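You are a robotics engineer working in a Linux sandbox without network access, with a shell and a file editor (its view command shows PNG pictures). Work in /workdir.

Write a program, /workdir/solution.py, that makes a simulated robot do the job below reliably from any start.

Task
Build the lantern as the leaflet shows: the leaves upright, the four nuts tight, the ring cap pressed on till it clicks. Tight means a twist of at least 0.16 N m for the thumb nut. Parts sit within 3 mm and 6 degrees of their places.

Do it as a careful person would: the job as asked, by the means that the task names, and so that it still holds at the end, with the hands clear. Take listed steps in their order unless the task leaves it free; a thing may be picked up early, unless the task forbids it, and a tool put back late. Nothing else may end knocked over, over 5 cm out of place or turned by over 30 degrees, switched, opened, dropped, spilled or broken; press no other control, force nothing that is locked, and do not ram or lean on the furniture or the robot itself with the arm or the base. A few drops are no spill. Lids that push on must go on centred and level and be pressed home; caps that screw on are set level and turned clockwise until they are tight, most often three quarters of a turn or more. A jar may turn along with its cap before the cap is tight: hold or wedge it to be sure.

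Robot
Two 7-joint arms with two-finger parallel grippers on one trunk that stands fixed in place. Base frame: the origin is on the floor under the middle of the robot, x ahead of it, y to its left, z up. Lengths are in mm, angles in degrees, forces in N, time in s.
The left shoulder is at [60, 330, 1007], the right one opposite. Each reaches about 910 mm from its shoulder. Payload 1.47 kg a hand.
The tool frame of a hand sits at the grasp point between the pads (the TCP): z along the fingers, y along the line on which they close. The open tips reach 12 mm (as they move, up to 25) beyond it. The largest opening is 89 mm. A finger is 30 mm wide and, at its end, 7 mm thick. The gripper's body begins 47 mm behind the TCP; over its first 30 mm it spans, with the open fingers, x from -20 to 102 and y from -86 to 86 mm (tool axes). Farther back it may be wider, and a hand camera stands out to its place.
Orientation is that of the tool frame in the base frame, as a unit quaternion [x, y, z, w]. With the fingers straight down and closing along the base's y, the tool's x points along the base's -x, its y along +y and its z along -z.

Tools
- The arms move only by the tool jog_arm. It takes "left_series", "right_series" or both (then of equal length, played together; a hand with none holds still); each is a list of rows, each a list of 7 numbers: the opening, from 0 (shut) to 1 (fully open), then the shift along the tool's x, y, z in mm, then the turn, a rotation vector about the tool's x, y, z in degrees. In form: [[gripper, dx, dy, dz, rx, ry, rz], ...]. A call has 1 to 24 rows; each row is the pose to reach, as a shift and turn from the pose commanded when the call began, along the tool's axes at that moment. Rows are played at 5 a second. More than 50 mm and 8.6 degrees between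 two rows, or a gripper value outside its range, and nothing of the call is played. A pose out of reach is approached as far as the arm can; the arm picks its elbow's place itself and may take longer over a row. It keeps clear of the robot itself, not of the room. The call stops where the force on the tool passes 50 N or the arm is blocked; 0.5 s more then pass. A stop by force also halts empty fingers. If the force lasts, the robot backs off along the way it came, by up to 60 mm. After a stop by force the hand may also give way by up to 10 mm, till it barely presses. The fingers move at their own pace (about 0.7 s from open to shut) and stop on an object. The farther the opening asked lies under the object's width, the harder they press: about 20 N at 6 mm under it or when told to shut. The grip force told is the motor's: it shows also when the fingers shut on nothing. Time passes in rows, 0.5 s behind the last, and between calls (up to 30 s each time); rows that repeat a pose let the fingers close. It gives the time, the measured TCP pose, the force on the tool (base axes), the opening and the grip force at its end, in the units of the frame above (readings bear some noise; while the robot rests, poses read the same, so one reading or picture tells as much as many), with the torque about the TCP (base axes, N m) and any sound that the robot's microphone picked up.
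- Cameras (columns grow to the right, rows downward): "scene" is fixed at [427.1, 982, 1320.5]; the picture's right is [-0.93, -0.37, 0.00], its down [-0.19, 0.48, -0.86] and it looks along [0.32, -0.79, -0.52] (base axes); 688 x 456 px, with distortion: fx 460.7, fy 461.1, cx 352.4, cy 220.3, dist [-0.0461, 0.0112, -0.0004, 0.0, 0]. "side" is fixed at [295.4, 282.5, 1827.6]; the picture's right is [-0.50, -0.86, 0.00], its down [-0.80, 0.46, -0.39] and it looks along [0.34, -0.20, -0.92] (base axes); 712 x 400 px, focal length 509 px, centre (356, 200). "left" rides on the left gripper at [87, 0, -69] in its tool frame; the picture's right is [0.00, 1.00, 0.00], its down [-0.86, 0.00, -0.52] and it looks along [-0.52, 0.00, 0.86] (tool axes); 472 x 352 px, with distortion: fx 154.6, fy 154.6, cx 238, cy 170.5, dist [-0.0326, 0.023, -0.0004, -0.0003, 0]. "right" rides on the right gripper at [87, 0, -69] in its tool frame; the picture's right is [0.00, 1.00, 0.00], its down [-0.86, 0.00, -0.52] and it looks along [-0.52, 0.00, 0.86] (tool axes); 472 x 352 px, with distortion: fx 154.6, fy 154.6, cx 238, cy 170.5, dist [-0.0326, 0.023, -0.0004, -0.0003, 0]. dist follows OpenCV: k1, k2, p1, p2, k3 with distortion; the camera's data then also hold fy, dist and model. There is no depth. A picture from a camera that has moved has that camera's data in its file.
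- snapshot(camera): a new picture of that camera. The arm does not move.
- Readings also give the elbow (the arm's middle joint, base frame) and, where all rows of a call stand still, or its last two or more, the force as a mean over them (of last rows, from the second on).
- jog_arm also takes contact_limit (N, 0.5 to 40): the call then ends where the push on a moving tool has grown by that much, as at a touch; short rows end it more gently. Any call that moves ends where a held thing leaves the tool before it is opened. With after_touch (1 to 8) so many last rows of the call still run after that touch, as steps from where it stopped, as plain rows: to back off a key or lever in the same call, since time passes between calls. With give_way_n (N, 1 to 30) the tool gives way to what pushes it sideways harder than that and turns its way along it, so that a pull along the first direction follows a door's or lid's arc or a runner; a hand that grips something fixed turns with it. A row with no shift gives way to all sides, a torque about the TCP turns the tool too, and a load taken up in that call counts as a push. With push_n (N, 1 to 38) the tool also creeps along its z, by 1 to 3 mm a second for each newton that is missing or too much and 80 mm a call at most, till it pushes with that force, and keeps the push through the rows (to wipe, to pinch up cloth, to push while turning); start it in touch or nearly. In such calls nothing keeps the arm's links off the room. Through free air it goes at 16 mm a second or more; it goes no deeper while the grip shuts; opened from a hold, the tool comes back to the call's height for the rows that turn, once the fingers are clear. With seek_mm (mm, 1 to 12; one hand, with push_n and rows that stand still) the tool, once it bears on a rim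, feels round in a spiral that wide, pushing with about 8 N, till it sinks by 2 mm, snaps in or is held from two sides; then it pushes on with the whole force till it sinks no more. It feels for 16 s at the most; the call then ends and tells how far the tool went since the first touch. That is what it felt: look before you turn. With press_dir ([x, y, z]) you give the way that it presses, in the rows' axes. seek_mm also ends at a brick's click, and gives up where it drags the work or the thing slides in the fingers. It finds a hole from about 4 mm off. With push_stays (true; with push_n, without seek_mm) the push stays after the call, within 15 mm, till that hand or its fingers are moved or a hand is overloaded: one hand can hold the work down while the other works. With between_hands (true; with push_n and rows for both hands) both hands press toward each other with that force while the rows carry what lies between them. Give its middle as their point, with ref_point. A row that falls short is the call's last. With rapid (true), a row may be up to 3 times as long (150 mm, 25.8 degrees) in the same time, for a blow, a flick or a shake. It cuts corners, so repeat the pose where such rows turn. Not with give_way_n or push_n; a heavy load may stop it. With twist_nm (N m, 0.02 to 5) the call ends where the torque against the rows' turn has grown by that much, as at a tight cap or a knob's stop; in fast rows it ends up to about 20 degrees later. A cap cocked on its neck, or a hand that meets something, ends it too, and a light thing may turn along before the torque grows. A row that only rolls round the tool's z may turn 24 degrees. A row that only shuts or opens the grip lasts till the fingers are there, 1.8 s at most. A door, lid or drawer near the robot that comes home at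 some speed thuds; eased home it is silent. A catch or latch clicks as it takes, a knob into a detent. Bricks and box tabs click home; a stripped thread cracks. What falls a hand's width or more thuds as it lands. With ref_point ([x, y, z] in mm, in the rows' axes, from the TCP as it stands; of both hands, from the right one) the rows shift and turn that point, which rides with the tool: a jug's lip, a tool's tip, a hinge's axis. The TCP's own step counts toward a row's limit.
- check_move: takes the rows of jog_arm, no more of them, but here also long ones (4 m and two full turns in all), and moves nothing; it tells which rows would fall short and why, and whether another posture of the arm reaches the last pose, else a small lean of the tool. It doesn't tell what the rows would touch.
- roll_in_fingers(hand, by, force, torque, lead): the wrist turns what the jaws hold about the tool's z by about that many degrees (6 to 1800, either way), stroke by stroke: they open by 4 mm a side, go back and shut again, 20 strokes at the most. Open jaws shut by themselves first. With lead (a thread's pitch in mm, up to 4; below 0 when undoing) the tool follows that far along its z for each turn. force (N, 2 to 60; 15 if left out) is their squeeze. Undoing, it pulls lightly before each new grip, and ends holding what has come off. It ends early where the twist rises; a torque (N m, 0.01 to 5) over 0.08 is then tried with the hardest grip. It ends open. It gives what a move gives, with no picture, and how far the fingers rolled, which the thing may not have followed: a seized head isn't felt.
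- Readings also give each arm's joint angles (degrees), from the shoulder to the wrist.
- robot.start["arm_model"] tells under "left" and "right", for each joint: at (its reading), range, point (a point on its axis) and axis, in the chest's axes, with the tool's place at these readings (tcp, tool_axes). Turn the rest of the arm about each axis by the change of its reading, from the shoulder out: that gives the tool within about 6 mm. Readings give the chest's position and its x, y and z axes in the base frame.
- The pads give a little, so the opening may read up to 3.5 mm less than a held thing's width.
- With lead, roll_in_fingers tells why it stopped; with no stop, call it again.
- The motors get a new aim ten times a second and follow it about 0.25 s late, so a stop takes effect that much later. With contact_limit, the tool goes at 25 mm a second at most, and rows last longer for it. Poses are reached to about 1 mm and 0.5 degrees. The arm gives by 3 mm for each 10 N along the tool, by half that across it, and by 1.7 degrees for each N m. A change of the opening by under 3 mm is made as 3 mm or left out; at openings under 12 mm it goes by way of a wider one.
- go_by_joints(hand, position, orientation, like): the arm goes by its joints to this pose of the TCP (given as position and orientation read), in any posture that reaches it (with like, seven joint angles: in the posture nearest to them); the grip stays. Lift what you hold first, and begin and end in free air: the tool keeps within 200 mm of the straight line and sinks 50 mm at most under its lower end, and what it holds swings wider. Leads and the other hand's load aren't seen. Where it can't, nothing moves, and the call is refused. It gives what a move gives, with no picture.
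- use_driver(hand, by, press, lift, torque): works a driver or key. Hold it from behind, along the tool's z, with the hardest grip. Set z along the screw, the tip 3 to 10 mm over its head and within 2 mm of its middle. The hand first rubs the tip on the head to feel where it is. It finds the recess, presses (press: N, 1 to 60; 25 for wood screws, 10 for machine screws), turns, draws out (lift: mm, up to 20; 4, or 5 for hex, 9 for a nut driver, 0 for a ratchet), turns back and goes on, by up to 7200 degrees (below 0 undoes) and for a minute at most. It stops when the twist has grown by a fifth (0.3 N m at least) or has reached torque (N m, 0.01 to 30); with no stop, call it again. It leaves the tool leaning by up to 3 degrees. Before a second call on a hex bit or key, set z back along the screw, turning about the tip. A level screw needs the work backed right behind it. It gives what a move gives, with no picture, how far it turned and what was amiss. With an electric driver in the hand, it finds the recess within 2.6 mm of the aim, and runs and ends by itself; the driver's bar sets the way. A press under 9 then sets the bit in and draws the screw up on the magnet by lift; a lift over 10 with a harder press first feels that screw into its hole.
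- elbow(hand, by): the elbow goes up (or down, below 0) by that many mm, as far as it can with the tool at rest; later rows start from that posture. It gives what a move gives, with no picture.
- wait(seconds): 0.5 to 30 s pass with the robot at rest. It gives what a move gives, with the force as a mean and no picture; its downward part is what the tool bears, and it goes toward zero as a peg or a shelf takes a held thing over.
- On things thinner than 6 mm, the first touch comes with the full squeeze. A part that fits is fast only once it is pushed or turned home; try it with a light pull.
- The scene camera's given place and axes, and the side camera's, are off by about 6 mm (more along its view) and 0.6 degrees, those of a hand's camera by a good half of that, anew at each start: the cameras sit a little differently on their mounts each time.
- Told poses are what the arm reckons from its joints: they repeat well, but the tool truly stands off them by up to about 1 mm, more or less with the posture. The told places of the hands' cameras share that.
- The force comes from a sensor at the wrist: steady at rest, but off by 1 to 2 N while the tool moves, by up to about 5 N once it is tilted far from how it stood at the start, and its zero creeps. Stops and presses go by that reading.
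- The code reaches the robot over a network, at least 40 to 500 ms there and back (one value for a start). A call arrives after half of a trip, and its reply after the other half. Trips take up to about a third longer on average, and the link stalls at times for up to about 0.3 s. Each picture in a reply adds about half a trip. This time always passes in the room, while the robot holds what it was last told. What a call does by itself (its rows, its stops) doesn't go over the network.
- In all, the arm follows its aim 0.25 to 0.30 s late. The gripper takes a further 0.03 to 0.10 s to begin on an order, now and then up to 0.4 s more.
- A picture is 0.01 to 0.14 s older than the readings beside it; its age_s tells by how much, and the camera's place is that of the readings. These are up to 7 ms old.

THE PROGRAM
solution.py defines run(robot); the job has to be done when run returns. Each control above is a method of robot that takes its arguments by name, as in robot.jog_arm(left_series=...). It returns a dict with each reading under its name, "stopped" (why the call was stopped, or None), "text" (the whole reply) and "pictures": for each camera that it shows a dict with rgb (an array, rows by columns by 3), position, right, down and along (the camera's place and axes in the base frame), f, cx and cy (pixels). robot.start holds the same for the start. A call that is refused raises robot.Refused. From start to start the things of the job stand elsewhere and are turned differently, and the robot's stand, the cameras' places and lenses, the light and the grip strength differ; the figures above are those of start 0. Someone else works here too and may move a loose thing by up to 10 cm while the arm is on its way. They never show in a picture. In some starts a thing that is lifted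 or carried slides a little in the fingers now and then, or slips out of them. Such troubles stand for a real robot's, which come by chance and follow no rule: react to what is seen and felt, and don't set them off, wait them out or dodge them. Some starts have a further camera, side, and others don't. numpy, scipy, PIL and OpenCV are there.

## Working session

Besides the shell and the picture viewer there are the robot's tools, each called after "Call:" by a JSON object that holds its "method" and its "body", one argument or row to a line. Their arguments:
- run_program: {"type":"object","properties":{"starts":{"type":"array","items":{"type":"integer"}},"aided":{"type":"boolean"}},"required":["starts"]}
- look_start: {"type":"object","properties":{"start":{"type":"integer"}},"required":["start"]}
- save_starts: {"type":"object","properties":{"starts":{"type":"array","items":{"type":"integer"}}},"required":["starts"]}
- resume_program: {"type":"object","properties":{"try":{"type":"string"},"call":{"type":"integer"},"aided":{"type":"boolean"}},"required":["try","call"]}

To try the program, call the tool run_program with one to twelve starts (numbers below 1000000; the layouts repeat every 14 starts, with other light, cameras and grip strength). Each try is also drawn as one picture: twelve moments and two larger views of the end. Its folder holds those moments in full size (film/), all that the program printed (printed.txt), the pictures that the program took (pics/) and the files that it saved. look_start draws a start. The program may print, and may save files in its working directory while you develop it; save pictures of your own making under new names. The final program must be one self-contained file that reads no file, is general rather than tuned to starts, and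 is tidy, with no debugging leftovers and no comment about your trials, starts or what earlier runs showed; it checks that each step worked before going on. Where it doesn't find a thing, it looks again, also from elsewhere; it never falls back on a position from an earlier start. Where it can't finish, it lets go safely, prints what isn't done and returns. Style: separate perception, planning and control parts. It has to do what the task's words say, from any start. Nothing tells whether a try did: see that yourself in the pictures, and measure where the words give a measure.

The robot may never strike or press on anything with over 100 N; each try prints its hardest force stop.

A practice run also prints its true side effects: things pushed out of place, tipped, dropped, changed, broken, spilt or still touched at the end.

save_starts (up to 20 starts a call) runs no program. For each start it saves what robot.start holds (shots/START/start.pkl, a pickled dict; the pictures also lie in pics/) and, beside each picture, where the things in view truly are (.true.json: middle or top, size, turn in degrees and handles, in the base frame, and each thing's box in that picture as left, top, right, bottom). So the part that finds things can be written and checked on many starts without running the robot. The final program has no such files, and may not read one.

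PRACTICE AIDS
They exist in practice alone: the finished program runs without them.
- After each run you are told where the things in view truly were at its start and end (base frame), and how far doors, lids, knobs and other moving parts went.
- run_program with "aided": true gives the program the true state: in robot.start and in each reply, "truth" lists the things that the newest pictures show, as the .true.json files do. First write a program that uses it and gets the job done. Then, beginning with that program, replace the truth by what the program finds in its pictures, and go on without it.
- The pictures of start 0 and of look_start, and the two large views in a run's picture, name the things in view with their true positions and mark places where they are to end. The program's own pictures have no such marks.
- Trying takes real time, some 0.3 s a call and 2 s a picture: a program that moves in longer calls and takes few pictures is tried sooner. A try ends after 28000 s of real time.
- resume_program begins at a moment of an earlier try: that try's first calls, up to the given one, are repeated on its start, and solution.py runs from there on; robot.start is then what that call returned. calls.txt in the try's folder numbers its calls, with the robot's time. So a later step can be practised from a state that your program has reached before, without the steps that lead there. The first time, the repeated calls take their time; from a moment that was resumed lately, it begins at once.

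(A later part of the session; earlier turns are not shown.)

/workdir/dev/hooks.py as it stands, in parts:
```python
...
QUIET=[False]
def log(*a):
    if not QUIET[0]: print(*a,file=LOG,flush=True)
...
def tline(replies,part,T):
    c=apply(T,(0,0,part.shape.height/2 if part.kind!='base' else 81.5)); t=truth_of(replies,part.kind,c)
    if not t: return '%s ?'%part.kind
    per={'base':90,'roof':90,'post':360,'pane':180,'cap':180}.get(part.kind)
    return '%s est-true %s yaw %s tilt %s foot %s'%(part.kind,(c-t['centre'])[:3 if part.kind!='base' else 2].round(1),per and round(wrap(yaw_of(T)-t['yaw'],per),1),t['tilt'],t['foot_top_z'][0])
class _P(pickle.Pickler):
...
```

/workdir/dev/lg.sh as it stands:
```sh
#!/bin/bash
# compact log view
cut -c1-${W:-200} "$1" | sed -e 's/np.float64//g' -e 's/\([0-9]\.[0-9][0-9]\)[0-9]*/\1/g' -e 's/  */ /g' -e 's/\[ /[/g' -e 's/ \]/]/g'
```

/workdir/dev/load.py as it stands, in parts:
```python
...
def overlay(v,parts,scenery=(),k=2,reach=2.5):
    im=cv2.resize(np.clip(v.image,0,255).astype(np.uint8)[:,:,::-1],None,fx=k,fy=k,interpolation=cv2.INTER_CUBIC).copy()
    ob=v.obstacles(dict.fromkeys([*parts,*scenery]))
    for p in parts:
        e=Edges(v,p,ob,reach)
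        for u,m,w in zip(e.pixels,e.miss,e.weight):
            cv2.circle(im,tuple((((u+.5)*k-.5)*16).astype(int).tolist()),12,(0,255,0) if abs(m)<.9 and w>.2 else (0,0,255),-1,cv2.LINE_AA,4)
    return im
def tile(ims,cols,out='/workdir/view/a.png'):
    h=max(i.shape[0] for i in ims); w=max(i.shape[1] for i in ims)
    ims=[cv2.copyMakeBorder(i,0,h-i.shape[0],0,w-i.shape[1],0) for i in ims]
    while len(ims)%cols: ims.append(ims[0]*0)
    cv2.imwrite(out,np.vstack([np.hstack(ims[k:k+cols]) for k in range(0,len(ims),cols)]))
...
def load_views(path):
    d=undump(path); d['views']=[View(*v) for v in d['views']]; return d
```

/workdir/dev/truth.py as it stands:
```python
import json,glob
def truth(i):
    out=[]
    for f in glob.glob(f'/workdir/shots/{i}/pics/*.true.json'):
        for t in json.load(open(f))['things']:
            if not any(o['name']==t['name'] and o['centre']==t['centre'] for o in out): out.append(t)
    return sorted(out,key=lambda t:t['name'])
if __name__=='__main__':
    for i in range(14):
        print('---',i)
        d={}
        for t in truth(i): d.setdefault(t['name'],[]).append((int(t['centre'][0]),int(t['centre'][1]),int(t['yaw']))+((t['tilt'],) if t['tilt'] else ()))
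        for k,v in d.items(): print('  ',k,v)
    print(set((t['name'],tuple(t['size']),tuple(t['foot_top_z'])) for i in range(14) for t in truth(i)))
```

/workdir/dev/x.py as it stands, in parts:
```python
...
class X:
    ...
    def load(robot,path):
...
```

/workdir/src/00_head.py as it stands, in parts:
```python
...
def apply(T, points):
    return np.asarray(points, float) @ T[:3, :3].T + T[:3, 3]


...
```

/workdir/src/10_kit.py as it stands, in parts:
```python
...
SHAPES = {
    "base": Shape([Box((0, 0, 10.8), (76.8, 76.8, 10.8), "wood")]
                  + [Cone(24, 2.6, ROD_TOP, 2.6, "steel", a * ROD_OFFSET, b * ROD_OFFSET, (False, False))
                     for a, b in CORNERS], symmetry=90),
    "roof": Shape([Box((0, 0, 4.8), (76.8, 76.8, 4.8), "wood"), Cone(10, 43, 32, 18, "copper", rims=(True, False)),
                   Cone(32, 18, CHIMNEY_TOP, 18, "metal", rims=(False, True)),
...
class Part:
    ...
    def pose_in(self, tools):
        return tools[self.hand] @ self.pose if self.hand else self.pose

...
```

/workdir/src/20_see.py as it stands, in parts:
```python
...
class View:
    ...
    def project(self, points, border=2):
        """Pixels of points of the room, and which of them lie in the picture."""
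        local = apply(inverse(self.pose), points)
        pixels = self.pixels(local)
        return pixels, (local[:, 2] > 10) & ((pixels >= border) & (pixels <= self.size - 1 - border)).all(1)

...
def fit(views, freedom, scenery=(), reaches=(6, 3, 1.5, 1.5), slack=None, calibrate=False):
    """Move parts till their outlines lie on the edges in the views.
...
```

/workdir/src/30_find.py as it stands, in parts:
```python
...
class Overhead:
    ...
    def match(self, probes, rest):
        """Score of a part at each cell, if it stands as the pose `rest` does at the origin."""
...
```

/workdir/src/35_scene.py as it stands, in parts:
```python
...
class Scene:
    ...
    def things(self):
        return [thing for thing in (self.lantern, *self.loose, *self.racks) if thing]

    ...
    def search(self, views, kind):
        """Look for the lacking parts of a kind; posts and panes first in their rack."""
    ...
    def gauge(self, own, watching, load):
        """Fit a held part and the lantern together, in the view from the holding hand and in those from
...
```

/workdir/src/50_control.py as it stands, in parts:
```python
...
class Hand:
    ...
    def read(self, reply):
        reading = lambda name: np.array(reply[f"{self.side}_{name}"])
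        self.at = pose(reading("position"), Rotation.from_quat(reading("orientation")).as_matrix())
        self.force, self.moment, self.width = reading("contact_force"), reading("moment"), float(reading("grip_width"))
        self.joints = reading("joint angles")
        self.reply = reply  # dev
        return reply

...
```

View /workdir/runs/013_start0/film.png

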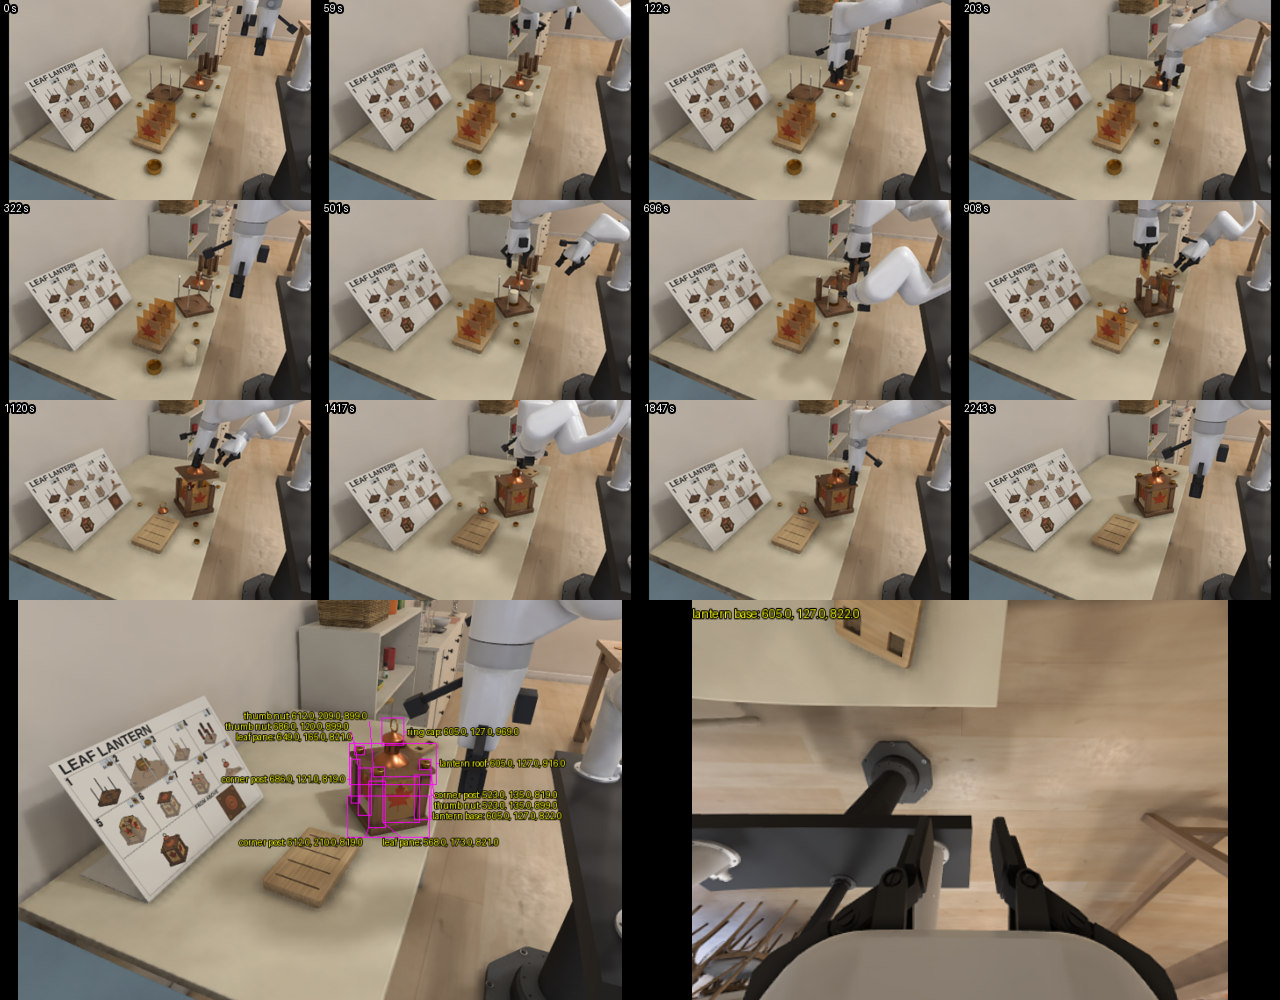

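```bash
cd /workdir && W=210 dev/lg.sh runs/013_start0/log.txt | grep -v "confirm\|  shut\|stopped l\|stopped r" | sed -e 's/array//g' -e 's/est-true//' | head -120
```

```text
 leads [1.45 1.91 1.12 1.]
 posture [-55. -25.2 32.1 123.6 13.5 78.4 -28.3]
 leads []
STOCK base [777.52 69.73 740. 0. 0. 84.17] {} t 116.2
 v001 base [0.5 -0.3] yaw 0.2 | roof [-0.4 -0.1 0.] yaw 0.1 | post [-0.4 -0.1 0.4] yaw -0.0 | post [-0.4 -0. 0.4] yaw -0.2 | post [0.2 -0.1 0.4] yaw -0.9 | post [-1. -0.2 0.4] yaw 0.4 | pane [-0.1 0
== c01 bring_base_in () t 117.8
SITE inf best 82.58 70
PICK nut [581.68 206.74] left cost 0 head -15 -> -15 tilt 0 to [555. 270. 740.]
 v002 pre_nut nut  [0.7 0.7 -0.5] yaw None tilt 0 foot 740.0
 shut l t 134.7 [582.3 206.6 769.] d [-0.13 0.19 0.56] F [-0.4 -0.2 -0.2] M [0.03 -0.04 0.] w 24.1
 set down 0.5 l t 150.6 [555.4 269.9 768.9] d [0. 0. 0.] F [0.1 -0.4 0.] M [0.06 -0.02 0.] w 24.1 stopped in row 12 (left hand): the force on the tool changed by as much as was asked; the commanded pose
PICK nut [604.89 31.89] left cost 2 head -45 -> 30 tilt 0 to [525. 375. 740.]
 v003 pre_nut nut  [-0.1 -0.1 -0.5] yaw None tilt 0 foot 740.0
 shut l t 171.0 [605.8 32.2 768.] d [0.08 0.25 -0.44] F [-0.5 0. -0.3] M [-0.01 -0.05 0.] w 23.7
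 set down -0.4 l t 189.6 [524.6 375.5 768.] d [0. 0. 0.] F [0.4 -0.2 0.] M [0.03 0.03 0.] w 23.3 stopped in row 13 (left hand): the force on the tool changed by as much as was asked; the commanded pose n
PICK candle [539.57 83.43] left cost 0 head -30 -> 30 tilt 0 to [525. 480. 740.]
 v004 pre_candle candle  [-0.4 0.4 0.5] yaw None tilt 0 foot 740.0
 shut l t 207.4 [540.1 82.9 801.3] d [-0.8 -0.61 -0.35] F [-0.1 -0.1 -0.1] M [0.05 0.01 0.01] w 41.4
 set down -0.5 l t 226.3 [524.5 479.8 801.2] d [0. 0. 0.] F [-0.1 -0.3 -0.1] M [0.05 0.03 0.02] w 41.4 stopped in row 13 (left hand): the force on the tool changed by as much as was asked; the commanded pose n
TOW [777.52 69.73 740. 0. 0. 84.17] to [([603.4 , 110.89, 740. , 0. , -0. , 27.91]), ([606.66, 127.3 , 740. , 0. , -0. , 39.62])] left tilt 18
 v005 pre_base base  [0.5 -0.3] yaw 0.2 tilt 0 foot 740.0
 shut l t 241.7 [711. 18.5 896.9] d [-0.83 -0.88 -1.21] F [-0.1 1.2 0.] M [-0.05 -0.03 0.03] w 5.9
 lifted l t 243.2 [711.4 19.4 899.5] d [-0.43 0.02 -4.61] F [1.3 1. -7.8] M [-0.01 0.06 0.03] w 5.9
 towed l t 250.2 [521.6 135.4 902.5] d [-0.8 -0.59 -1.61] F [1.3 -0.2 -6.9] M [0.03 0. 0.02] w 5.9
 leads [1.93 1.98 1. 1.]
 leads []
STOCK base [605.03 126.93 740. -0. -0. 40.14] {} t 360.7
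 v006 base [0. 0.9] yaw 0.1 | roof [-0.4 -0. 0.] yaw 0.1 | post [-0.4 -0.2 0.4] yaw -0.1 | post [-0.4 0.1 0.4] yaw 0.2 | post [0.2 -0.1 0.4] yaw -1.1 | post [-1. -0. 0.4] yaw 0.1 | pane [-0.2 0.7 
SITE 41.55 best 41.38 86
== c02 fit_one ('dish',) t 363.3
PICK dish [630.78 553.47] left cost 15 head 15 -> -50 tilt 0 to [605.03 126.93 757.]
 v007 pre_dish dish  [0.8 0.5 0.] yaw None tilt 0 foot 740.0
 shut l t 379.2 [630.8 552.9 770.2] d [0.17 -0.5 0.76] F [0.3 0. 0.2] M [-0.02 0.02 0.] w 53.6
 watcher 210 200 facing -50
 v008 gauge_dish dish  [1.2 0.5 0.8] yaw None tilt 0 foot 920.0 base est-true [0. 0.9] yaw 0.1 tilt 0 foot 740.0
 gauge 0 part [-1.39 0.27 0.62 -0.14 0.55 -0.01] base [0.06 -0.3 -0. 0. -0. -0.02] sup [0.87 0.86] [([-0.29, -0.17, 0.23, 0.01, -0.06, -0.07])]
 v009 gauge_dish dish  [-0.1 1.1 -0.1] yaw None tilt 1 foot 776.0 base est-true [0.3 0.7] yaw 0.1 tilt 0 foot 740.0
 gauge 0 part [0.5 0.02 -0.23 -0. -0.35 -0.] base [0.07 0.26 -0. 0. -0. 0.04] sup [0.46 0.76] [([-0.43, -0.2 , 0.2 , 0.01, -0.08, -0.05])]
 gauge 7 part [0.46 0.09 0.08 -0.01 -0.69 -0.] base [0.07 0.26 -0. 0. -0. 0.04] sup [0.46 0.76] [([-0.44, -0.2 , 0.19, 0.01, -0.08, -0.05])]
 gauge 14 part [1.51 0.07 16.81 0.03 0.83 0.] base [0.07 0.26 -0. 0. -0. 0.03] sup [0.1 0.76] [([-0.45, -0.2 , 0.18, 0.01, -0.07, -0.05])]
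 lower h 0.2 push [-2.6 1. 4.8] offset [0. 0. 0.]
 lower h 0.9 push [-1.8 -1.8 1.] offset [-0.47 0.18 0.]
 lower h -0.0 push [-2.8 -1.5 4.4] offset [-0.82 -0.17 0.]
 lower h 0.3 push [-1.5 0.6 4.4] offset [-1.26 -0.41 0.]
 v010 done_dish dish  [0.2 -0. -0.] yaw None tilt 0 foot 757.0 base est-true [0.2 1.] yaw 0.2 tilt 0 foot 740.0
 off_seat 0 [-0.05 0.11 0.69 -0.03 -0.02 -0.] sup 0.56
 off_seat 5 [-0.02 0.13 0.9 -0.03 -0.02 -0.] sup 0.56
MOUNTED dish 0.89 t 433.9
== c03 fit_one ('candle',) t 437.1
PICK candle [524.33 480.45] left cost 9 head 30 -> -50 tilt 0 to [605.53 126.57 761.]
 v011 pre_candle candle  [0.3 1.4 0.5] yaw None tilt 0 foot 740.0
 shut l t 457.0 [524.8 480.8 801.1] d [-0.87 -0.02 -0.55] F [0.3 -0.1 -0.1] M [0.03 0.04 0.] w 41.4
 watcher 210 200 facing -50
 v012 gauge_candle candle  [1.6 -0.3 -1.] yaw None tilt 0 foot 921.0 base est-true [0.5 0.6] yaw 0.2 tilt 0 foot 740.0
 gauge 0 part [-0.51 0.12 -0.44 -0.06 -1.14 -0.] base [-0.19 0.49 0. 0. -0. -0.06] sup [0.77 0.89] [([-0.35, -0.17, 0.21, 0. , -0.08, -0.07])]
 v013 gauge_candle candle  [1.2 0.8 -0.1] yaw None tilt 1 foot 791.0 base est-true [0.1 0.8] yaw 0.1 tilt 0 foot 740.0
 gauge 0 part [-0.99 -0.15 -0.55 0.06 1.38 0.01] base [0.06 -0.23 -0. -0. 0. 0.05] sup [0.75 0.81] [([-0.17, -0.15, 0.22, 0.02, -0.07, -0.02])]
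 lower h 0.0 push [-1.6 0.6 4.3] offset [0. 0. 0.]
 v014 done_candle candle  [-0.7 -0.3 0.5] yaw None tilt 0 foot 761.0 base est-true [0.3 0.7] yaw 0.2 tilt 0 foot 740.0
 off_seat 0 [0.26 0.17 -0.52 -0.35 0.36 0.] sup 0.83
 off_seat 5 [0.28 0.16 -0.42 -0.33 0.39 0.] sup 0.83
MOUNTED candle -0.42 t 497.6
== c04 fit_one ('post',) t 500.6
PICK post [639.92 -348.83] right cost 12 head 68 -> 40 tilt 6 to [598.44 45.05 757.]
 v015 pre_post post  [-1. -0. 0.4] yaw 0.1 tilt 0 foot 746.0
 shut r t 518.4 [639.9 -347.5 862.3] d [0.28 1.15 0.96] F [0.3 -1.2 -0.3] M [0.15 0.09 0.02] w 24.1
 watcher 105 200 facing 40
 v016 gauge_post post  [0.3 2.6 0.7] yaw 0.6 tilt 1 foot 917.0 base est-true [0.4 0.8] yaw 0.2 tilt 0 foot 740.0
 gauge 0 part [-1.88 0.2 0.75 -0.38 -0.15 0.04] base [0.05 0.58 -0. 0. -0. 0.02] sup [0.8 0.86] [([-0.04, 0.15, -0.17, 0.06, 0.03, -0.11])]
 lower h 143.9 push [-0.1 -0.1 -0.1] offset [0. 0. 0.]
 lower h 2.1 push [-1. -2.5 1.] offset [0. 0. 0.]
 lower h 1.8 push [0.8 -2.2 0.3] offset [-0.19 -0.46 0.]
 lower h -0.2 push [-0.5 -1.1 3.5] offset [-0.01 -0.93 0.]
 v017 done_post post  [0.1 0.5 0.4] yaw 0.2 tilt 0 foot 757.0 base est-true [0. 1.3] yaw 0.2 tilt 0 foot 740.0
 off_seat 0 [-0.11 0.17 0.1 -0.2 -0.06 0.] sup 0.67
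 off_seat 5 [-0.1 0.18 1.14 -0.2 -0.01 0.01] sup 0.66
MOUNTED post 0.09 t 567.9
== c05 fit_one ('post',) t 570.8
PICK post [665.1 -288.14] right cost 20 head -23 -> 40 tilt 30 to [686.48 120.04 757.]
 v018 pre_post post  [0.2 -0.1 0.4] yaw -1.1 tilt 0 foot 746.0
 shut r t 591.6 [659.6 -286.4 863.] d [-0.61 -0.25 -1.07] F [-0.3 -1.8 0.6] M [0.23 -0.01 0.12] w 24.1
 watcher 105 200 facing 40
 v019 gauge_post post  [-1.9 0.4 -2.] yaw -0.2 tilt 0 foot 920.0 base est-true [-0.3 0.9] yaw 0.2 tilt 0 foot 740.0
 gauge 0 part [2.08 0.14 -0.7 -0.2 -0.37 -0.01] base [-0.28 0.13 -0. -0. -0. -0.02] sup [0.71 0.75] [([0.14, -0.02, -0.35, 0.07, 0.08, -0.02])]
 lower h 2.2 push [1.3 -1.7 0.5] offset [0. 0. 0.]
 lower h 2.4 push [0.4 0. 0.4] offset [0.3 -0.4 0.]
 lower h 0.6 push [-0.4 -0.6 3.4] offset [0.3 -0.4 0.]
 v020 done_post post  [0.2 -0.1 0.4] yaw 0.2 tilt 0 foot 757.0 base est-true [-0.6 0.8] yaw 0.2 tilt 0 foot 740.0
 off_seat 0 [0.08 0.06 -0.37 0.04 0.1 -0.31] sup 0.52
 off_seat 5 [0.1 0.06 4.71 0.04 0.18 -0.26] sup 0.50
MOUNTED post -0.37 t 637.8
== c06 fit_one ('post',) t 640.8
PICK post [596.57 -259.96] right cost 20 head 68 -> -50 tilt 0 to [522.07 133.86 757.]
 v021 pre_post post  [-0.4 0.1 0.4] yaw 0.2 tilt 0 foot 746.0
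 shut r t 661.9 [595.7 -258.5 860.1] d [-0.7 0.56 0.19] F [0.2 -0.8 -0.5] M [0.07 -0.01 0.02] w 24.1
 watcher 105 200 facing -50
 v022 gauge_post post  [1.1 0.5 -0.7] yaw 0.2 tilt 1 foot 919.0 base est-true [-1.2 0.7] yaw 0.0 tilt 0 foot 740.0
 gauge 0 part [2.16 0.22 2.65 -0.46 -2.33 0.05] base [0.72 -0.55 -0. -0. -0. 0.2] sup [0.73 0.73] [([0.16, 0.26, -0.33, 0.03, 0.08, -0.11])]
 v023 gauge_post post  [0.7 -0.4 -2.4] yaw 0.1 tilt 2 foot 922.0 base est-true [-0.3 0.8] yaw 0.2 tilt 0 foot 740.0
 gauge 0 part [0.31 -0.05 -0.12 -0.07 0.02 -0.01] base [-0.01 -0.2 -0. -0. -0. -0.01] sup [0.72 0.73] [([0.25, 0.22, -0.38, 0.03, 0.05, -0.08])]
 lower h 101.8 push [-1.1 -3.3 2.] offset [0. 0. 0.]
 lower h 104.5 push [-0.5 -2.6 0.8] offset [-0.16 -0.47 0.]
 lower h 96.8 push [-0.2 -2.9 3.2] offset [-0.25 -0.97 0.]
 lower h 88.7 push [0.9 -2.8 1.3] offset [-0.29 -1.46 0.]
 lower h 75.6 push [0.6 -3. 0.9] offset [-0.13 -1.94 0.]
 lower h 67.6 push [2.2 0.1 0.4] offset [-0.04 -2.43 0.]
 lower h 32.3 push [2.2 -2. 1.] offset [0.46 -2.41 0.]
 lower h 13.4 push [0.7 -1. 1.1] offset [0.83 -2.74 0.]
 lower h 0.3 push [-0.7 1.2 0.9] offset [1.12 -3.15 0.]
 lower h -2.4 push [-0.7 -0.6 3.9] offset [1.12 -3.15 0.]
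 v024 done_post post  [0.1 0.5 0.4] yaw 0.2 tilt 0 foot 757.0 base est-true [-0.2 -0.4] yaw 0.2 tilt 0 foot 740.0
 off_seat 0 [0.12 0.04 -0.05 -0.08 0.28 0.04] sup 0.77
 off_seat 5 [0.13 0.03 0.18 -0.09 0.33 0.05] sup 0.78
MOUNTED post 0.17 t 738.3
== c07 fit_one ('post',) t 741.2
PICK post [571.29 -321.29] right cost 23 head -112 -> 40 tilt 30 to [611.18 208.51 757.]
 v025 pre_post post  [-0.4 -0.2 0.4] yaw -0.1 tilt 0 foot 746.0
 shut r t 762.4 [573.3 -317.4 862.2] d [0.05 -0.36 -1.85] F [-0.3 -0.1 0.1] M [0.01 -0.07 0.03] w 24.1
 watcher 120 200 facing 40
 v026 gauge_post post  [-0.8 0.6 -2.6] yaw 0.0 tilt 0 foot 921.0 base est-true [-0.7 -0.2] yaw 0.2 tilt 0 foot 740.0
```

```bash
cd /workdir && cat > dev/sum.py <<'E'
"""One line per step of a run's log."""
import re,sys
num=lambda s:[float(x) for x in re.findall(r'-?\d+\.?\d*(?:e-?\d+)?',s)]
for run in sys.argv[1:]:
    print('#',run); cur=''
    def flush():
        global cur
        if cur: print(cur)
        cur=''
    for l in open(f'/workdir/runs/{run}/log.txt'):
        l=l.rstrip(); w=l.split()
        if not w: continue
        if l.startswith('=='): tag=w[1]; flush(); cur=tag
        elif w[0]=='PICK':
            if len(cur)>4: flush()
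            m=re.search(r'\] (\w)\w+ cost (\d+).*tilt (\d+)',l); cur+=' %s %s t%s'%(w[1],m[1].upper(),m[3])
        elif re.match(r'  v\d+ gauge',l): cur+=' '+w[0]
        elif w[0]=='gauge':
            p=num(l[l.index('part'):l.index('base')]); s=num(l[l.index('sup'):]); cur+=' g%s(%.1f,%.1f,%.1f°|%.0f,%.0f)'%(w[1] if w[1]!='0' else '',p[0],p[2],p[4],s[0]*100,s[1]*100) if w[1]=='0' or s[0]>0.6 else ''
        elif w[0]=='lower': cur+=' %.0f'%float(w[2])+('' if 0 else 's' if (lambda p:(p[0]**2+p[1]**2)**.5>0.45*max(p[2],0)+0.6)(num(l[l.index('push'):])) else '')
        elif w[0]=='off_seat': p=num(l[l.index('['):]); cur+=' o(%.1f|%.0f)'%(p[2],p[6]*100)
        elif w[0]=='MOUNTED': cur+=' OK %d'%float(w[-1])
        elif w[0]=='set' : cur+=' down %s'%w[2]
        elif w[0]=='tight': cur+=' tight '+' '.join(w[1:])
        elif w[0]=='press': cur+=' p'+w[1]+('*' if 'heard' in l else '')
        elif w[0] in('TROUBLE','LOST','NO','move','posture','Traceback'): cur+=' !!'+re.sub(r'\s+',' ',l)[:110]
        elif w[0]=='STOCK': flush(); print('  STOCK',[round(x) for x in num(l[:l.index('{')])][:6],l[l.index('{'):])
        elif w[0]=='TOW': flush(); cur='  TOW '+' '.join(w[-3:])
        elif w[0]=='confirm' and float(w[-1])<0.5: cur+=' ?%s%s'%(w[1],w[-1])
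        elif 'heard' in l: cur+=' ['+l[l.index('heard'):][:30]+']'
    flush()
E
python3 dev/sum.py 013_start0 | tail -14; python3 dev/sum.py 013_start3 013_start1 013_start8
```

```text
c05 post R t30 v019 g(2.1,-0.7,-0.4°|71,75) 2s 2 1 o(-0.4|52) o(4.7|50) OK 637
c06 post R t0 v022 g(2.2,2.6,-2.3°|73,73) v023 g(0.3,-0.1,0.0°|72,73) 102s 104s 97s 89s 76s 68s 32s 13s 0s -2 o(-0.1|77) o(0.2|78) OK 738
c07 post R t30 v026 g(1.6,-1.9,0.1°|58,77) 2 0 o(0.5|30) o(3.0|30) OK 805
c08 pane L t0 v029 g(-0.7,1.1,-0.4°|92,64) 1s 1 o(-0.4|92) o(-0.2|93) OK 868
c09 pane L t0 v032 g(-1.1,-1.9,0.8°|86,69) 121 122 122 122 1 o(-0.1|93) o(0.1|93) OK 946
c10 pane L t0 v035 g(3.7,-2.5,0.9°|95,68) v036 g(-0.1,0.5,0.1°|91,68) 2 o(-0.2|97) o(-0.0|97) OK 1012
c11 pane L t6 v039 g(2.9,-1.7,-0.3°|84,61) v040 g(0.7,-0.0,-0.2°|86,60) 2 o(-0.7|93) o(-0.3|90) OK 1074
c12 roof L t12 v043 g(0.4,-0.5,0.2°|73,60) 0 o(-0.9|76) o(-0.8|76) OK 1134
c13 nut L t0 v046 g(-2.1,2.5,0.5°|95,68) v047 g(-0.9,0.8,0.1°|97,70) 3 3 3 2 tight True 2480.0 h 0.5 o(-0.8|72) o(-0.7|72) OK 1377
c14 nut R t0 v050 g(-1.1,1.3,0.2°|99,74) 3 4 2 tight True 2510.0 h 3.4 o(-1.2|70) o(-1.0|72) OK 1635
c15 nut L t0 v053 g(-2.8,1.3,-0.0°|100,61) v054 g(-0.5,0.5,-0.2°|100,60) 4 4 4 3s 1s 0s 2 tight True 2367.0 h 0.3 o(-0.3|45) o(2.9|30) OK 1895
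c16 nut L t30 down -0.5
 nut L t0 v058 g(-1.8,0.5,-0.2°|90,68) 2s -0s -0 tight True 2330.0 h 0.3 o(-1.8|60) o(7.7|29) OK 2171
c17 cap L t0 v061 g(-2.5,1.4,1.7°|50,71) v062 g(-0.5,0.5,0.1°|43,70) -2s -2 p4.7 p4.4 p4.1 p-1.2 p-1.4 p-1.6 p-2.5* o(-0.7|54) o(-0.7|54) OK 2232
# 013_start3
  STOCK [752, 57, 740, 0, 0, 45] {} t 99.7
c01 dish L t0 down 0.2
 nut R t0 down 0.2
 nut L t0 down -1.9
 candle L t0 down 0.7
  TOW left tilt 6 ?pane0.49
  STOCK [574, 49, 740, 0, 0, 48] {} t 416.8
c02 dish L t0 v009 g(-1.9,-0.3,0.1°|91,71) v010 g(1.1,-0.3,-1.7°|49,68) 3s 2 o(0.5|51) o(0.9|52) OK 502
c03 candle L t0 v013 g(-3.1,0.6,-1.3°|82,77) v014 g(0.7,-0.1,-0.3°|76,64) 1 o(-0.3|76) o(-0.1|76) OK 564
c04 post R t0 v017 g(0.4,1.0,0.1°|87,77) 2s 4s 4 6s 2s 0 o(0.1|74) o(0.4|75) OK 640
c05 post R t0 v020 g(-1.1,-0.1,-0.2°|93,69) 143s 143 28s 4s 0 o(-0.3|88) o(-0.1|88) OK 717
c06 post R t18 v023 g(1.2,0.8,-0.2°|72,75) 1 o(0.8|49) o(5.0|48) OK 780
c07 post R t12 v026 g(1.6,-0.7,-1.2°|62,81) 2s 4 6s 2s 2s 0 o(0.3|28) o(3.7|28) OK 864
c08 pane L t0 !! posture [ 43.9 -33.5 -45.4 122.8 -23.6 82.8 7.2] ?pane0.43 v029 g(0.0,-3.0,1.0°|69,67) v030 g(-0.2,-0.0,0.1°|77,65) 119 1s 1s 1s o(-0.2|77) o(0.0|79) OK 936
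c09 pane L t0 ?pane0.49 v033 g(-3.2,0.6,-0.5°|64,61) v034 g(0.6,0.3,0.0°|74,62) 20s 2 o(0.0|86) o(0.2|87) OK 1000
c10 pane L t0 v037 g(-0.5,-1.9,-0.1°|72,62) 1 o(-0.3|100) o(-0.1|100) OK 1058
c11 pane L t0 v040 g(-4.0,-0.5,-0.7°|66,59) v041 g(-0.1,0.1,0.1°|69,61) 2 o(-1.5|86) o(-0.2|86) OK 1120
c12 roof R t0 !! posture [ 59.1 -43.2 -53.4 121.3 -33.3 88.3 15.6] v044 g(0.4,0.4,-0.1°|69,58) 0 o(-0.2|64) o(-0.1|64) OK 1177
c13 nut R t0 v047 g(-1.0,0.7,0.5°|78,62) -0s -0s -0 tight True 2510.0 h -0.5 o(-0.5|64) o(8.0|38) OK 1404
c14 nut L t0 v050 g(-2.6,2.1,0.4°|88,64) v051 g(-0.8,0.6,0.1°|83,64) 3 3 3 3 2s 2s 2s -1s -2s tight True 2500.0 h -2.5 o(-0.9|62) o(-0.7|63) OK 1656
c15 nut R t0 v054 g(-0.9,1.0,0.7°|93,69) 0s 1s -1s -1 tight True 2500.0 h -3.0 o(-1.2|70) o(7.6|37) OK 1883
c16 nut L t0 ?nut0.49 v057 g(-2.2,1.3,0.4°|97,63) 4 4 4 3 -1s -1 tight True 2510.0 h -0.1 o(-0.7|57) o(-0.6|58) OK 2125
c17 cap L t0 v060 g(-0.3,-0.2,-2.1°|49,62) 0s -1s -5 p1.6 p1.4 p0.3* o(-0.9|43) o(-0.6|42) OK 2184
# 013_start1
  STOCK [716, 207, 740, 0, 0, 10] {} t 118.1
c01 nut L t0 down 0.3
 nut R t0 down 0.6
 candle L t0 down 0.8
  TOW left tilt 0 !! posture [ 131.6 23.3 -153. 123.3 10.7 77.9 -25.6]
  STOCK [592, 151, 740, 0, 0, -11] {} t 402.1
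c02 dish L t0 !!LOST l t 424.6 [616.2 602.8 882.9] d [0. 0. 0.] F [ 0.1 -0.3 -0.2] M [0.03 0.03 0. ] w 0.0 stopped in row 4 (l !!TROUBLE Trouble('the dish has left the fingers') !! posture [-68.1 -29.4 41.6 123. 19.4 80.4 -33.7]
  STOCK [592, 151, 740, 0, 0, -11] {} t 536.4
c03 dish L t0 v010 g(-0.8,1.1,-0.6°|92,87) v011 g(0.2,-0.4,0.5°|58,84) -0s -0s -0 o(0.4|86) o(0.5|86) OK 608
c04 candle L t0 v014 g(0.9,0.4,-0.8°|86,92) v015 g(-2.4,1.6,1.4°|72,86) v016 g(-0.3,0.0,0.4°|69,83) -1 o(-0.6|83) o(-0.5|84) OK 674
c05 post R t6 v019 g(0.8,-0.4,-0.7°|88,87) 15s 11s 11s 0 o(0.2|90) o(0.5|89) OK 748
c06 post R t30 v022 g(0.7,1.4,-0.7°|47,84) 141 30s 13s -1 o(0.2|27) o(0.8|28) OK 828
c07 post R t30 v025 g(-0.8,1.6,-0.5°|55,76) 78s 31s 31s 24s 4 4s 4s 4s 4 4s 4s 3s 4s 4s 4s -0 o(-0.0|42) o(2.7|42) OK 966
c08 post R t42 v028 g(2.9,-0.0,0.3°|73,67) v029 g(-0.8,0.9,0.0°|75,67) 84s 31 4s 2 0 o(-0.2|73) o(4.4|73) OK 1049
c09 pane L t6 v032 g(-1.2,1.9,0.7°|88,71) 2 o(-0.2|96) o(0.3|96) OK 1114
c10 pane L t6 v035 g(-0.2,-0.3,-0.3°|95,71) 1 o(0.1|100) o(0.4|100) OK 1179
c11 pane L t12 v038 g(0.8,-1.6,0.3°|96,69) 3s 1 o(-0.2|95) o(-0.1|97) OK 1251
c12 pane L t12 !!move failed l t 1265.2 [ 730.6 555.6 1032.7] d [-2.57 -6.01 -0.1 ] F [ 0.4 -0.4 0.2] M [0.05 0.07 0. ] w 22.1  !!TROUBLE Trouble("the left hand didn't get where it was sent (None)") !!move failed l t 1271.5 [ 416.2 424.5 1050.1] d [-3.8 -5.5 0.1] F [ 0.4 -0.6 0.2] M [ 0.1 0.07 -0.01] w 22.1
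# 013_start8
  STOCK [877, 53, 740, 0, 0, 50] {} t 120.5
c01 dish L t0 down 0.9
 nut L t12 down -1.2
 nut R t0 down -0.8
 nut L t0 down 1.9
  TOW left tilt 30 !! posture [ 22.6 -24.8 -31.3 123.6 -12.8 78.2 -3.7]
  STOCK [604, 60, 740, 0, 0, 45] {} t 445.6
  TOW left tilt 0
  STOCK [611, 87, 740, 0, 0, 42] {} t 575.8
c02 dish L t0 v011 g(0.8,0.2,0.9°|99,81) v012 g(0.4,-0.1,-0.4°|59,77) 1s 0s -0 o(0.8|68) o(1.0|68) OK 646
c03 candle L t0 v015 g(0.0,-0.2,-1.3°|89,83) v016 g(-2.8,5.1,2.1°|81,80) v017 g(-0.6,0.3,0.3°|79,75) -1 o(0.0|92) o(0.1|92) OK 710
c04 post R t6 v020 g(-0.7,0.6,0.2°|82,82) 20s -1 o(-0.2|77) o(0.2|77) OK 773
c05 post R t0 v023 g(-0.7,12.3,-0.2°|66,68) v024 g(-2.1,3.4,2.8°|65,65) v025 g(-1.1,-1.0,0.5°|68,67) 104 101s 104s 105s 102s 100 102s 100s 96 84s 85 86 63s 65s 23s 23s 25s v026 g(-0.9,0.5,2.0°|68,65) v027 g(0.4,0.2,-0.1°|66,67) 112 108s 92s 91s 94s 88 91s 91s 92s 92s 93 97s 93s 60s 40s 41s 41s 41s 42s 1 o(-0.5|79) o(0.2|79) OK 1005
c06 post R t30 v030 g(2.1,1.4,-0.9°|62,81) 34s 16s 4 2 0 o(0.7|56) o(4.8|56) OK 1089
c07 post R t24 v033 g(0.4,0.7,-1.3°|51,77) 58s 14s 8s 9 2s 1 o(-0.7|23) o(4.0|22) OK 1174
c08 pane L t6 v036 g(0.4,1.2,0.4°|63,68) 20 20 20 20s 19 20 20 20 v037 g(0.2,1.5,-0.8°|63,68) 18 18 18 18 18s 18s 18 18 18 18s 18s 18 18s 18s 18 18s 18s 18 18s 18s 18s 18s 18s 18s 18s 18s 18 19s 18s !!TROUBLE Trouble("the pane doesn't go into its place") !!Traceback (most recent call last): !!Traceback (most recent call last): !!Traceback (most recent call last):
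```

```bash
cd /workdir && grep -m1 "stopped in row" runs/013_start0/log.txt | sed 's/.*stopped in/stopped in/'; grep -m1 "LOST" runs/013_start1/log.txt | sed 's/.*stopped in/stopped in/'; W=170 dev/lg.sh runs/013_start8/log.txt | grep -A3 "v02[3-7] \|v03[67] " | grep -v "stopped\|^--" | sed -e 's/array//g' -e 's/est-true//g' | cut -c1-130 | head -30; cat > dev/gv.py <<'E'
exec(open('/workdir/dev/load.py').read())
def crop(v,parts,scenery,centre,half=(80,110),k=3):
    im=overlay(v,parts,scenery,k); u=(v.project(np.array([centre]))[0][0]*k).astype(int)
    im=cv2.copyMakeBorder(im,600,600,600,600,0); return im[600+u[1]-half[1]*k:600+u[1]+half[1]*k,600+u[0]-half[0]*k:600+u[0]+half[0]*k]
if __name__=='__main__':
    ims=[]
    for a in sys.argv[1:]:
        run,n=a.split(':'); d=load_views(glob.glob(f'/workdir/runs/{run}/v{int(n):03d}_*')[0]); sc,vs,p=d['scene'],d['views'],d['part']
        sc.gauge(vs[0],vs[1:],p)
        for v in vs: ims.append(crop(v,[p,sc.lantern],sc.things(),apply(p.pose_in(v.tools),(0,0,p.shape.height*0.3)),(70,95),2))
    tile(ims,6 if len(ims)>4 else 4)
E
python3 dev/gv.py 013_start0:22 013_start8:23 013_start8:26 013_start8:36 013_start0:46 013_start0:53 >/dev/null
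```

```text
stopped in row 12 (left hand): the force on the tool changed by as much as was asked; the commanded pose now lies on the row's line, as far along as the tool got
stopped in row 4 (left hand): the held thing left the tool; the commanded pose is now the measured one
 v023 gauge_post post  [-1.5 -0.6 16.] yaw 0.0 tilt 0 foot 903.0 base  [0. -0.9] yaw -0.2 tilt 0 foot 740.0
 gauge 0 part [-0.69 -0.02 12.27 -0.09 -0.24 0.02] base [0.23 -0.57 0. -0. -0. -0.22] sup [0.66 0.68] [([-0.4 , -0.7 , -0.25, 0.15
 v024 gauge_post post  [-1.8 0.6 3.7] yaw 0.5 tilt 1 foot 915.0 base  [0.6 -1.2] yaw -0.4 tilt 0 foot 740.0
 gauge 0 part [-2.06 -0.01 3.35 0.15 2.83 -0.07] base [0.38 0. -0. -0. -0. 0.03] sup [0.65 0.65] [([-0.89, -0.66, 0.04, 0.14, 0.01
 v025 gauge_post post  [-1.3 -0.2 -0.2] yaw -0.4 tilt 2 foot 919.0 base  [0.9 -0.9] yaw -0.4 tilt 0 foot 740.0
 gauge 0 part [-1.12 0.09 -0.96 0.03 0.46 -0.05] base [-0.27 -0.09 -0. -0. -0. -0.13] sup [0.68 0.67] [([-0.76, -0.71, 0.08, 0.15,
 lower h 103.6 push [-0.1 -0.2 1.9] offset [0. 0. 0.]
 v026 gauge_post post  [-2.7 1. 1.8] yaw 0.6 tilt 1 foot 918.0 base  [-0.3 -0.1] yaw -1.5 tilt 0 foot 740.0
 gauge 0 part [-0.86 0.04 0.48 0.03 2.01 -0.06] base [-0.54 -1.48 -0. -0. -0. 0.85] sup [0.68 0.65] [([-0.81, -0.67, -0.01, 0.15, 
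 v027 gauge_post post  [-2.1 0.4 0.6] yaw 0.5 tilt 3 foot 919.0 base  [0.3 -1.6] yaw -0.6 tilt 0 foot 740.0
 gauge 0 part [0.37 0.01 0.16 0.06 -0.1 -0.05] base [0.01 0.07 -0. -0. -0. 0.14] sup [0.66 0.67] [([-0.67, -0.66, 0.07, 0.14, 0. ,
 lower h 111.9 push [0.4 -0.2 0.3] offset [0. 0. 0.]
 v036 gauge_pane pane  [-1.5 2.3 21.] yaw 0.5 tilt 1 foot 895.0 base  [-0.4 -1.2] yaw 0.4 tilt 0 foot 740.0
 gauge 0 part [0.37 0.17 1.23 -0.27 0.38 0.01] base [0.31 0.91 0. -0. -0. -0.13] sup [0.63 0.68] [([0.38, -0.31, 0.4 , -0.01, -0. 
 lower h 19.6 push [-0.8 0.9 4.5] offset [0. 0. 0.]
 v037 gauge_pane pane  [-1.4 0.9 19.4] yaw 0.3 tilt 0 foot 895.0 base  [-0.8 -0.3] yaw 0.3 tilt 0 foot 740.0
 gauge 0 part [0.25 0.04 1.49 -0.02 -0.79 0.08] base [-0.24 0.25 0. -0. -0. -0.06] sup [0.63 0.68] [([0.24, 0.09, -0.01, -0. , -0.
 lower h 18.1 push [1. 0.3 3.6] offset [0. 0. 0.]
```

View /workdir/view/a.png

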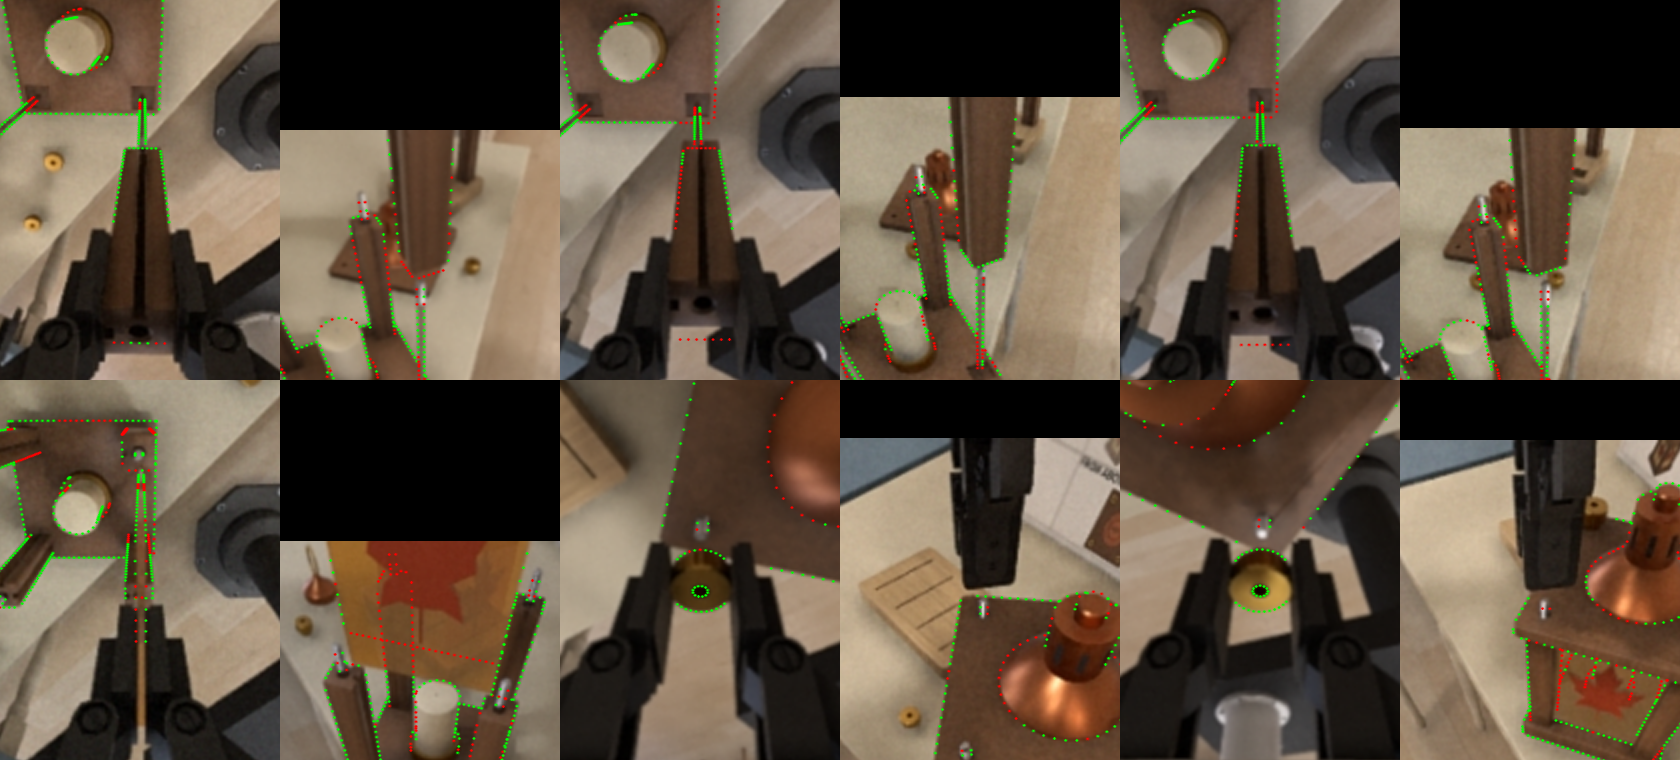

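```bash
cd /workdir && cat > /tmp/t.py <<'E'
__name__='x'
exec(open('/workdir/dev/gv.py').read())
QUIET[0]=True
SHAPES['post'].holes=[(0,0,124.9,3.45)]
ims=[]
for run,n,z in (('013_start0',16,125),('013_start3',20,125),('013_start1',22,125),('013_start0',50,8),('013_start3',60,15),('013_start0',29,110)):
    d=load_views(glob.glob(f'/workdir/runs/{run}/v{int(n):03d}_*')[0]); sc,vs,p=d['scene'],d['views'],d['part']; p.shape=SHAPES[p.kind]
    fit(vs[:1],{p:(3,0.3,0,0,0,0)},sc.things())
    v=vs[0]; v.image=255*(v.image/255)**0.6
    ims.append(crop(v,[p],sc.things(),apply(p.pose_in(v.tools),(0,0,z)),(42,42),6))
tile(ims,3)
E
python3 /tmp/t.py
```

```text
(no output)
```

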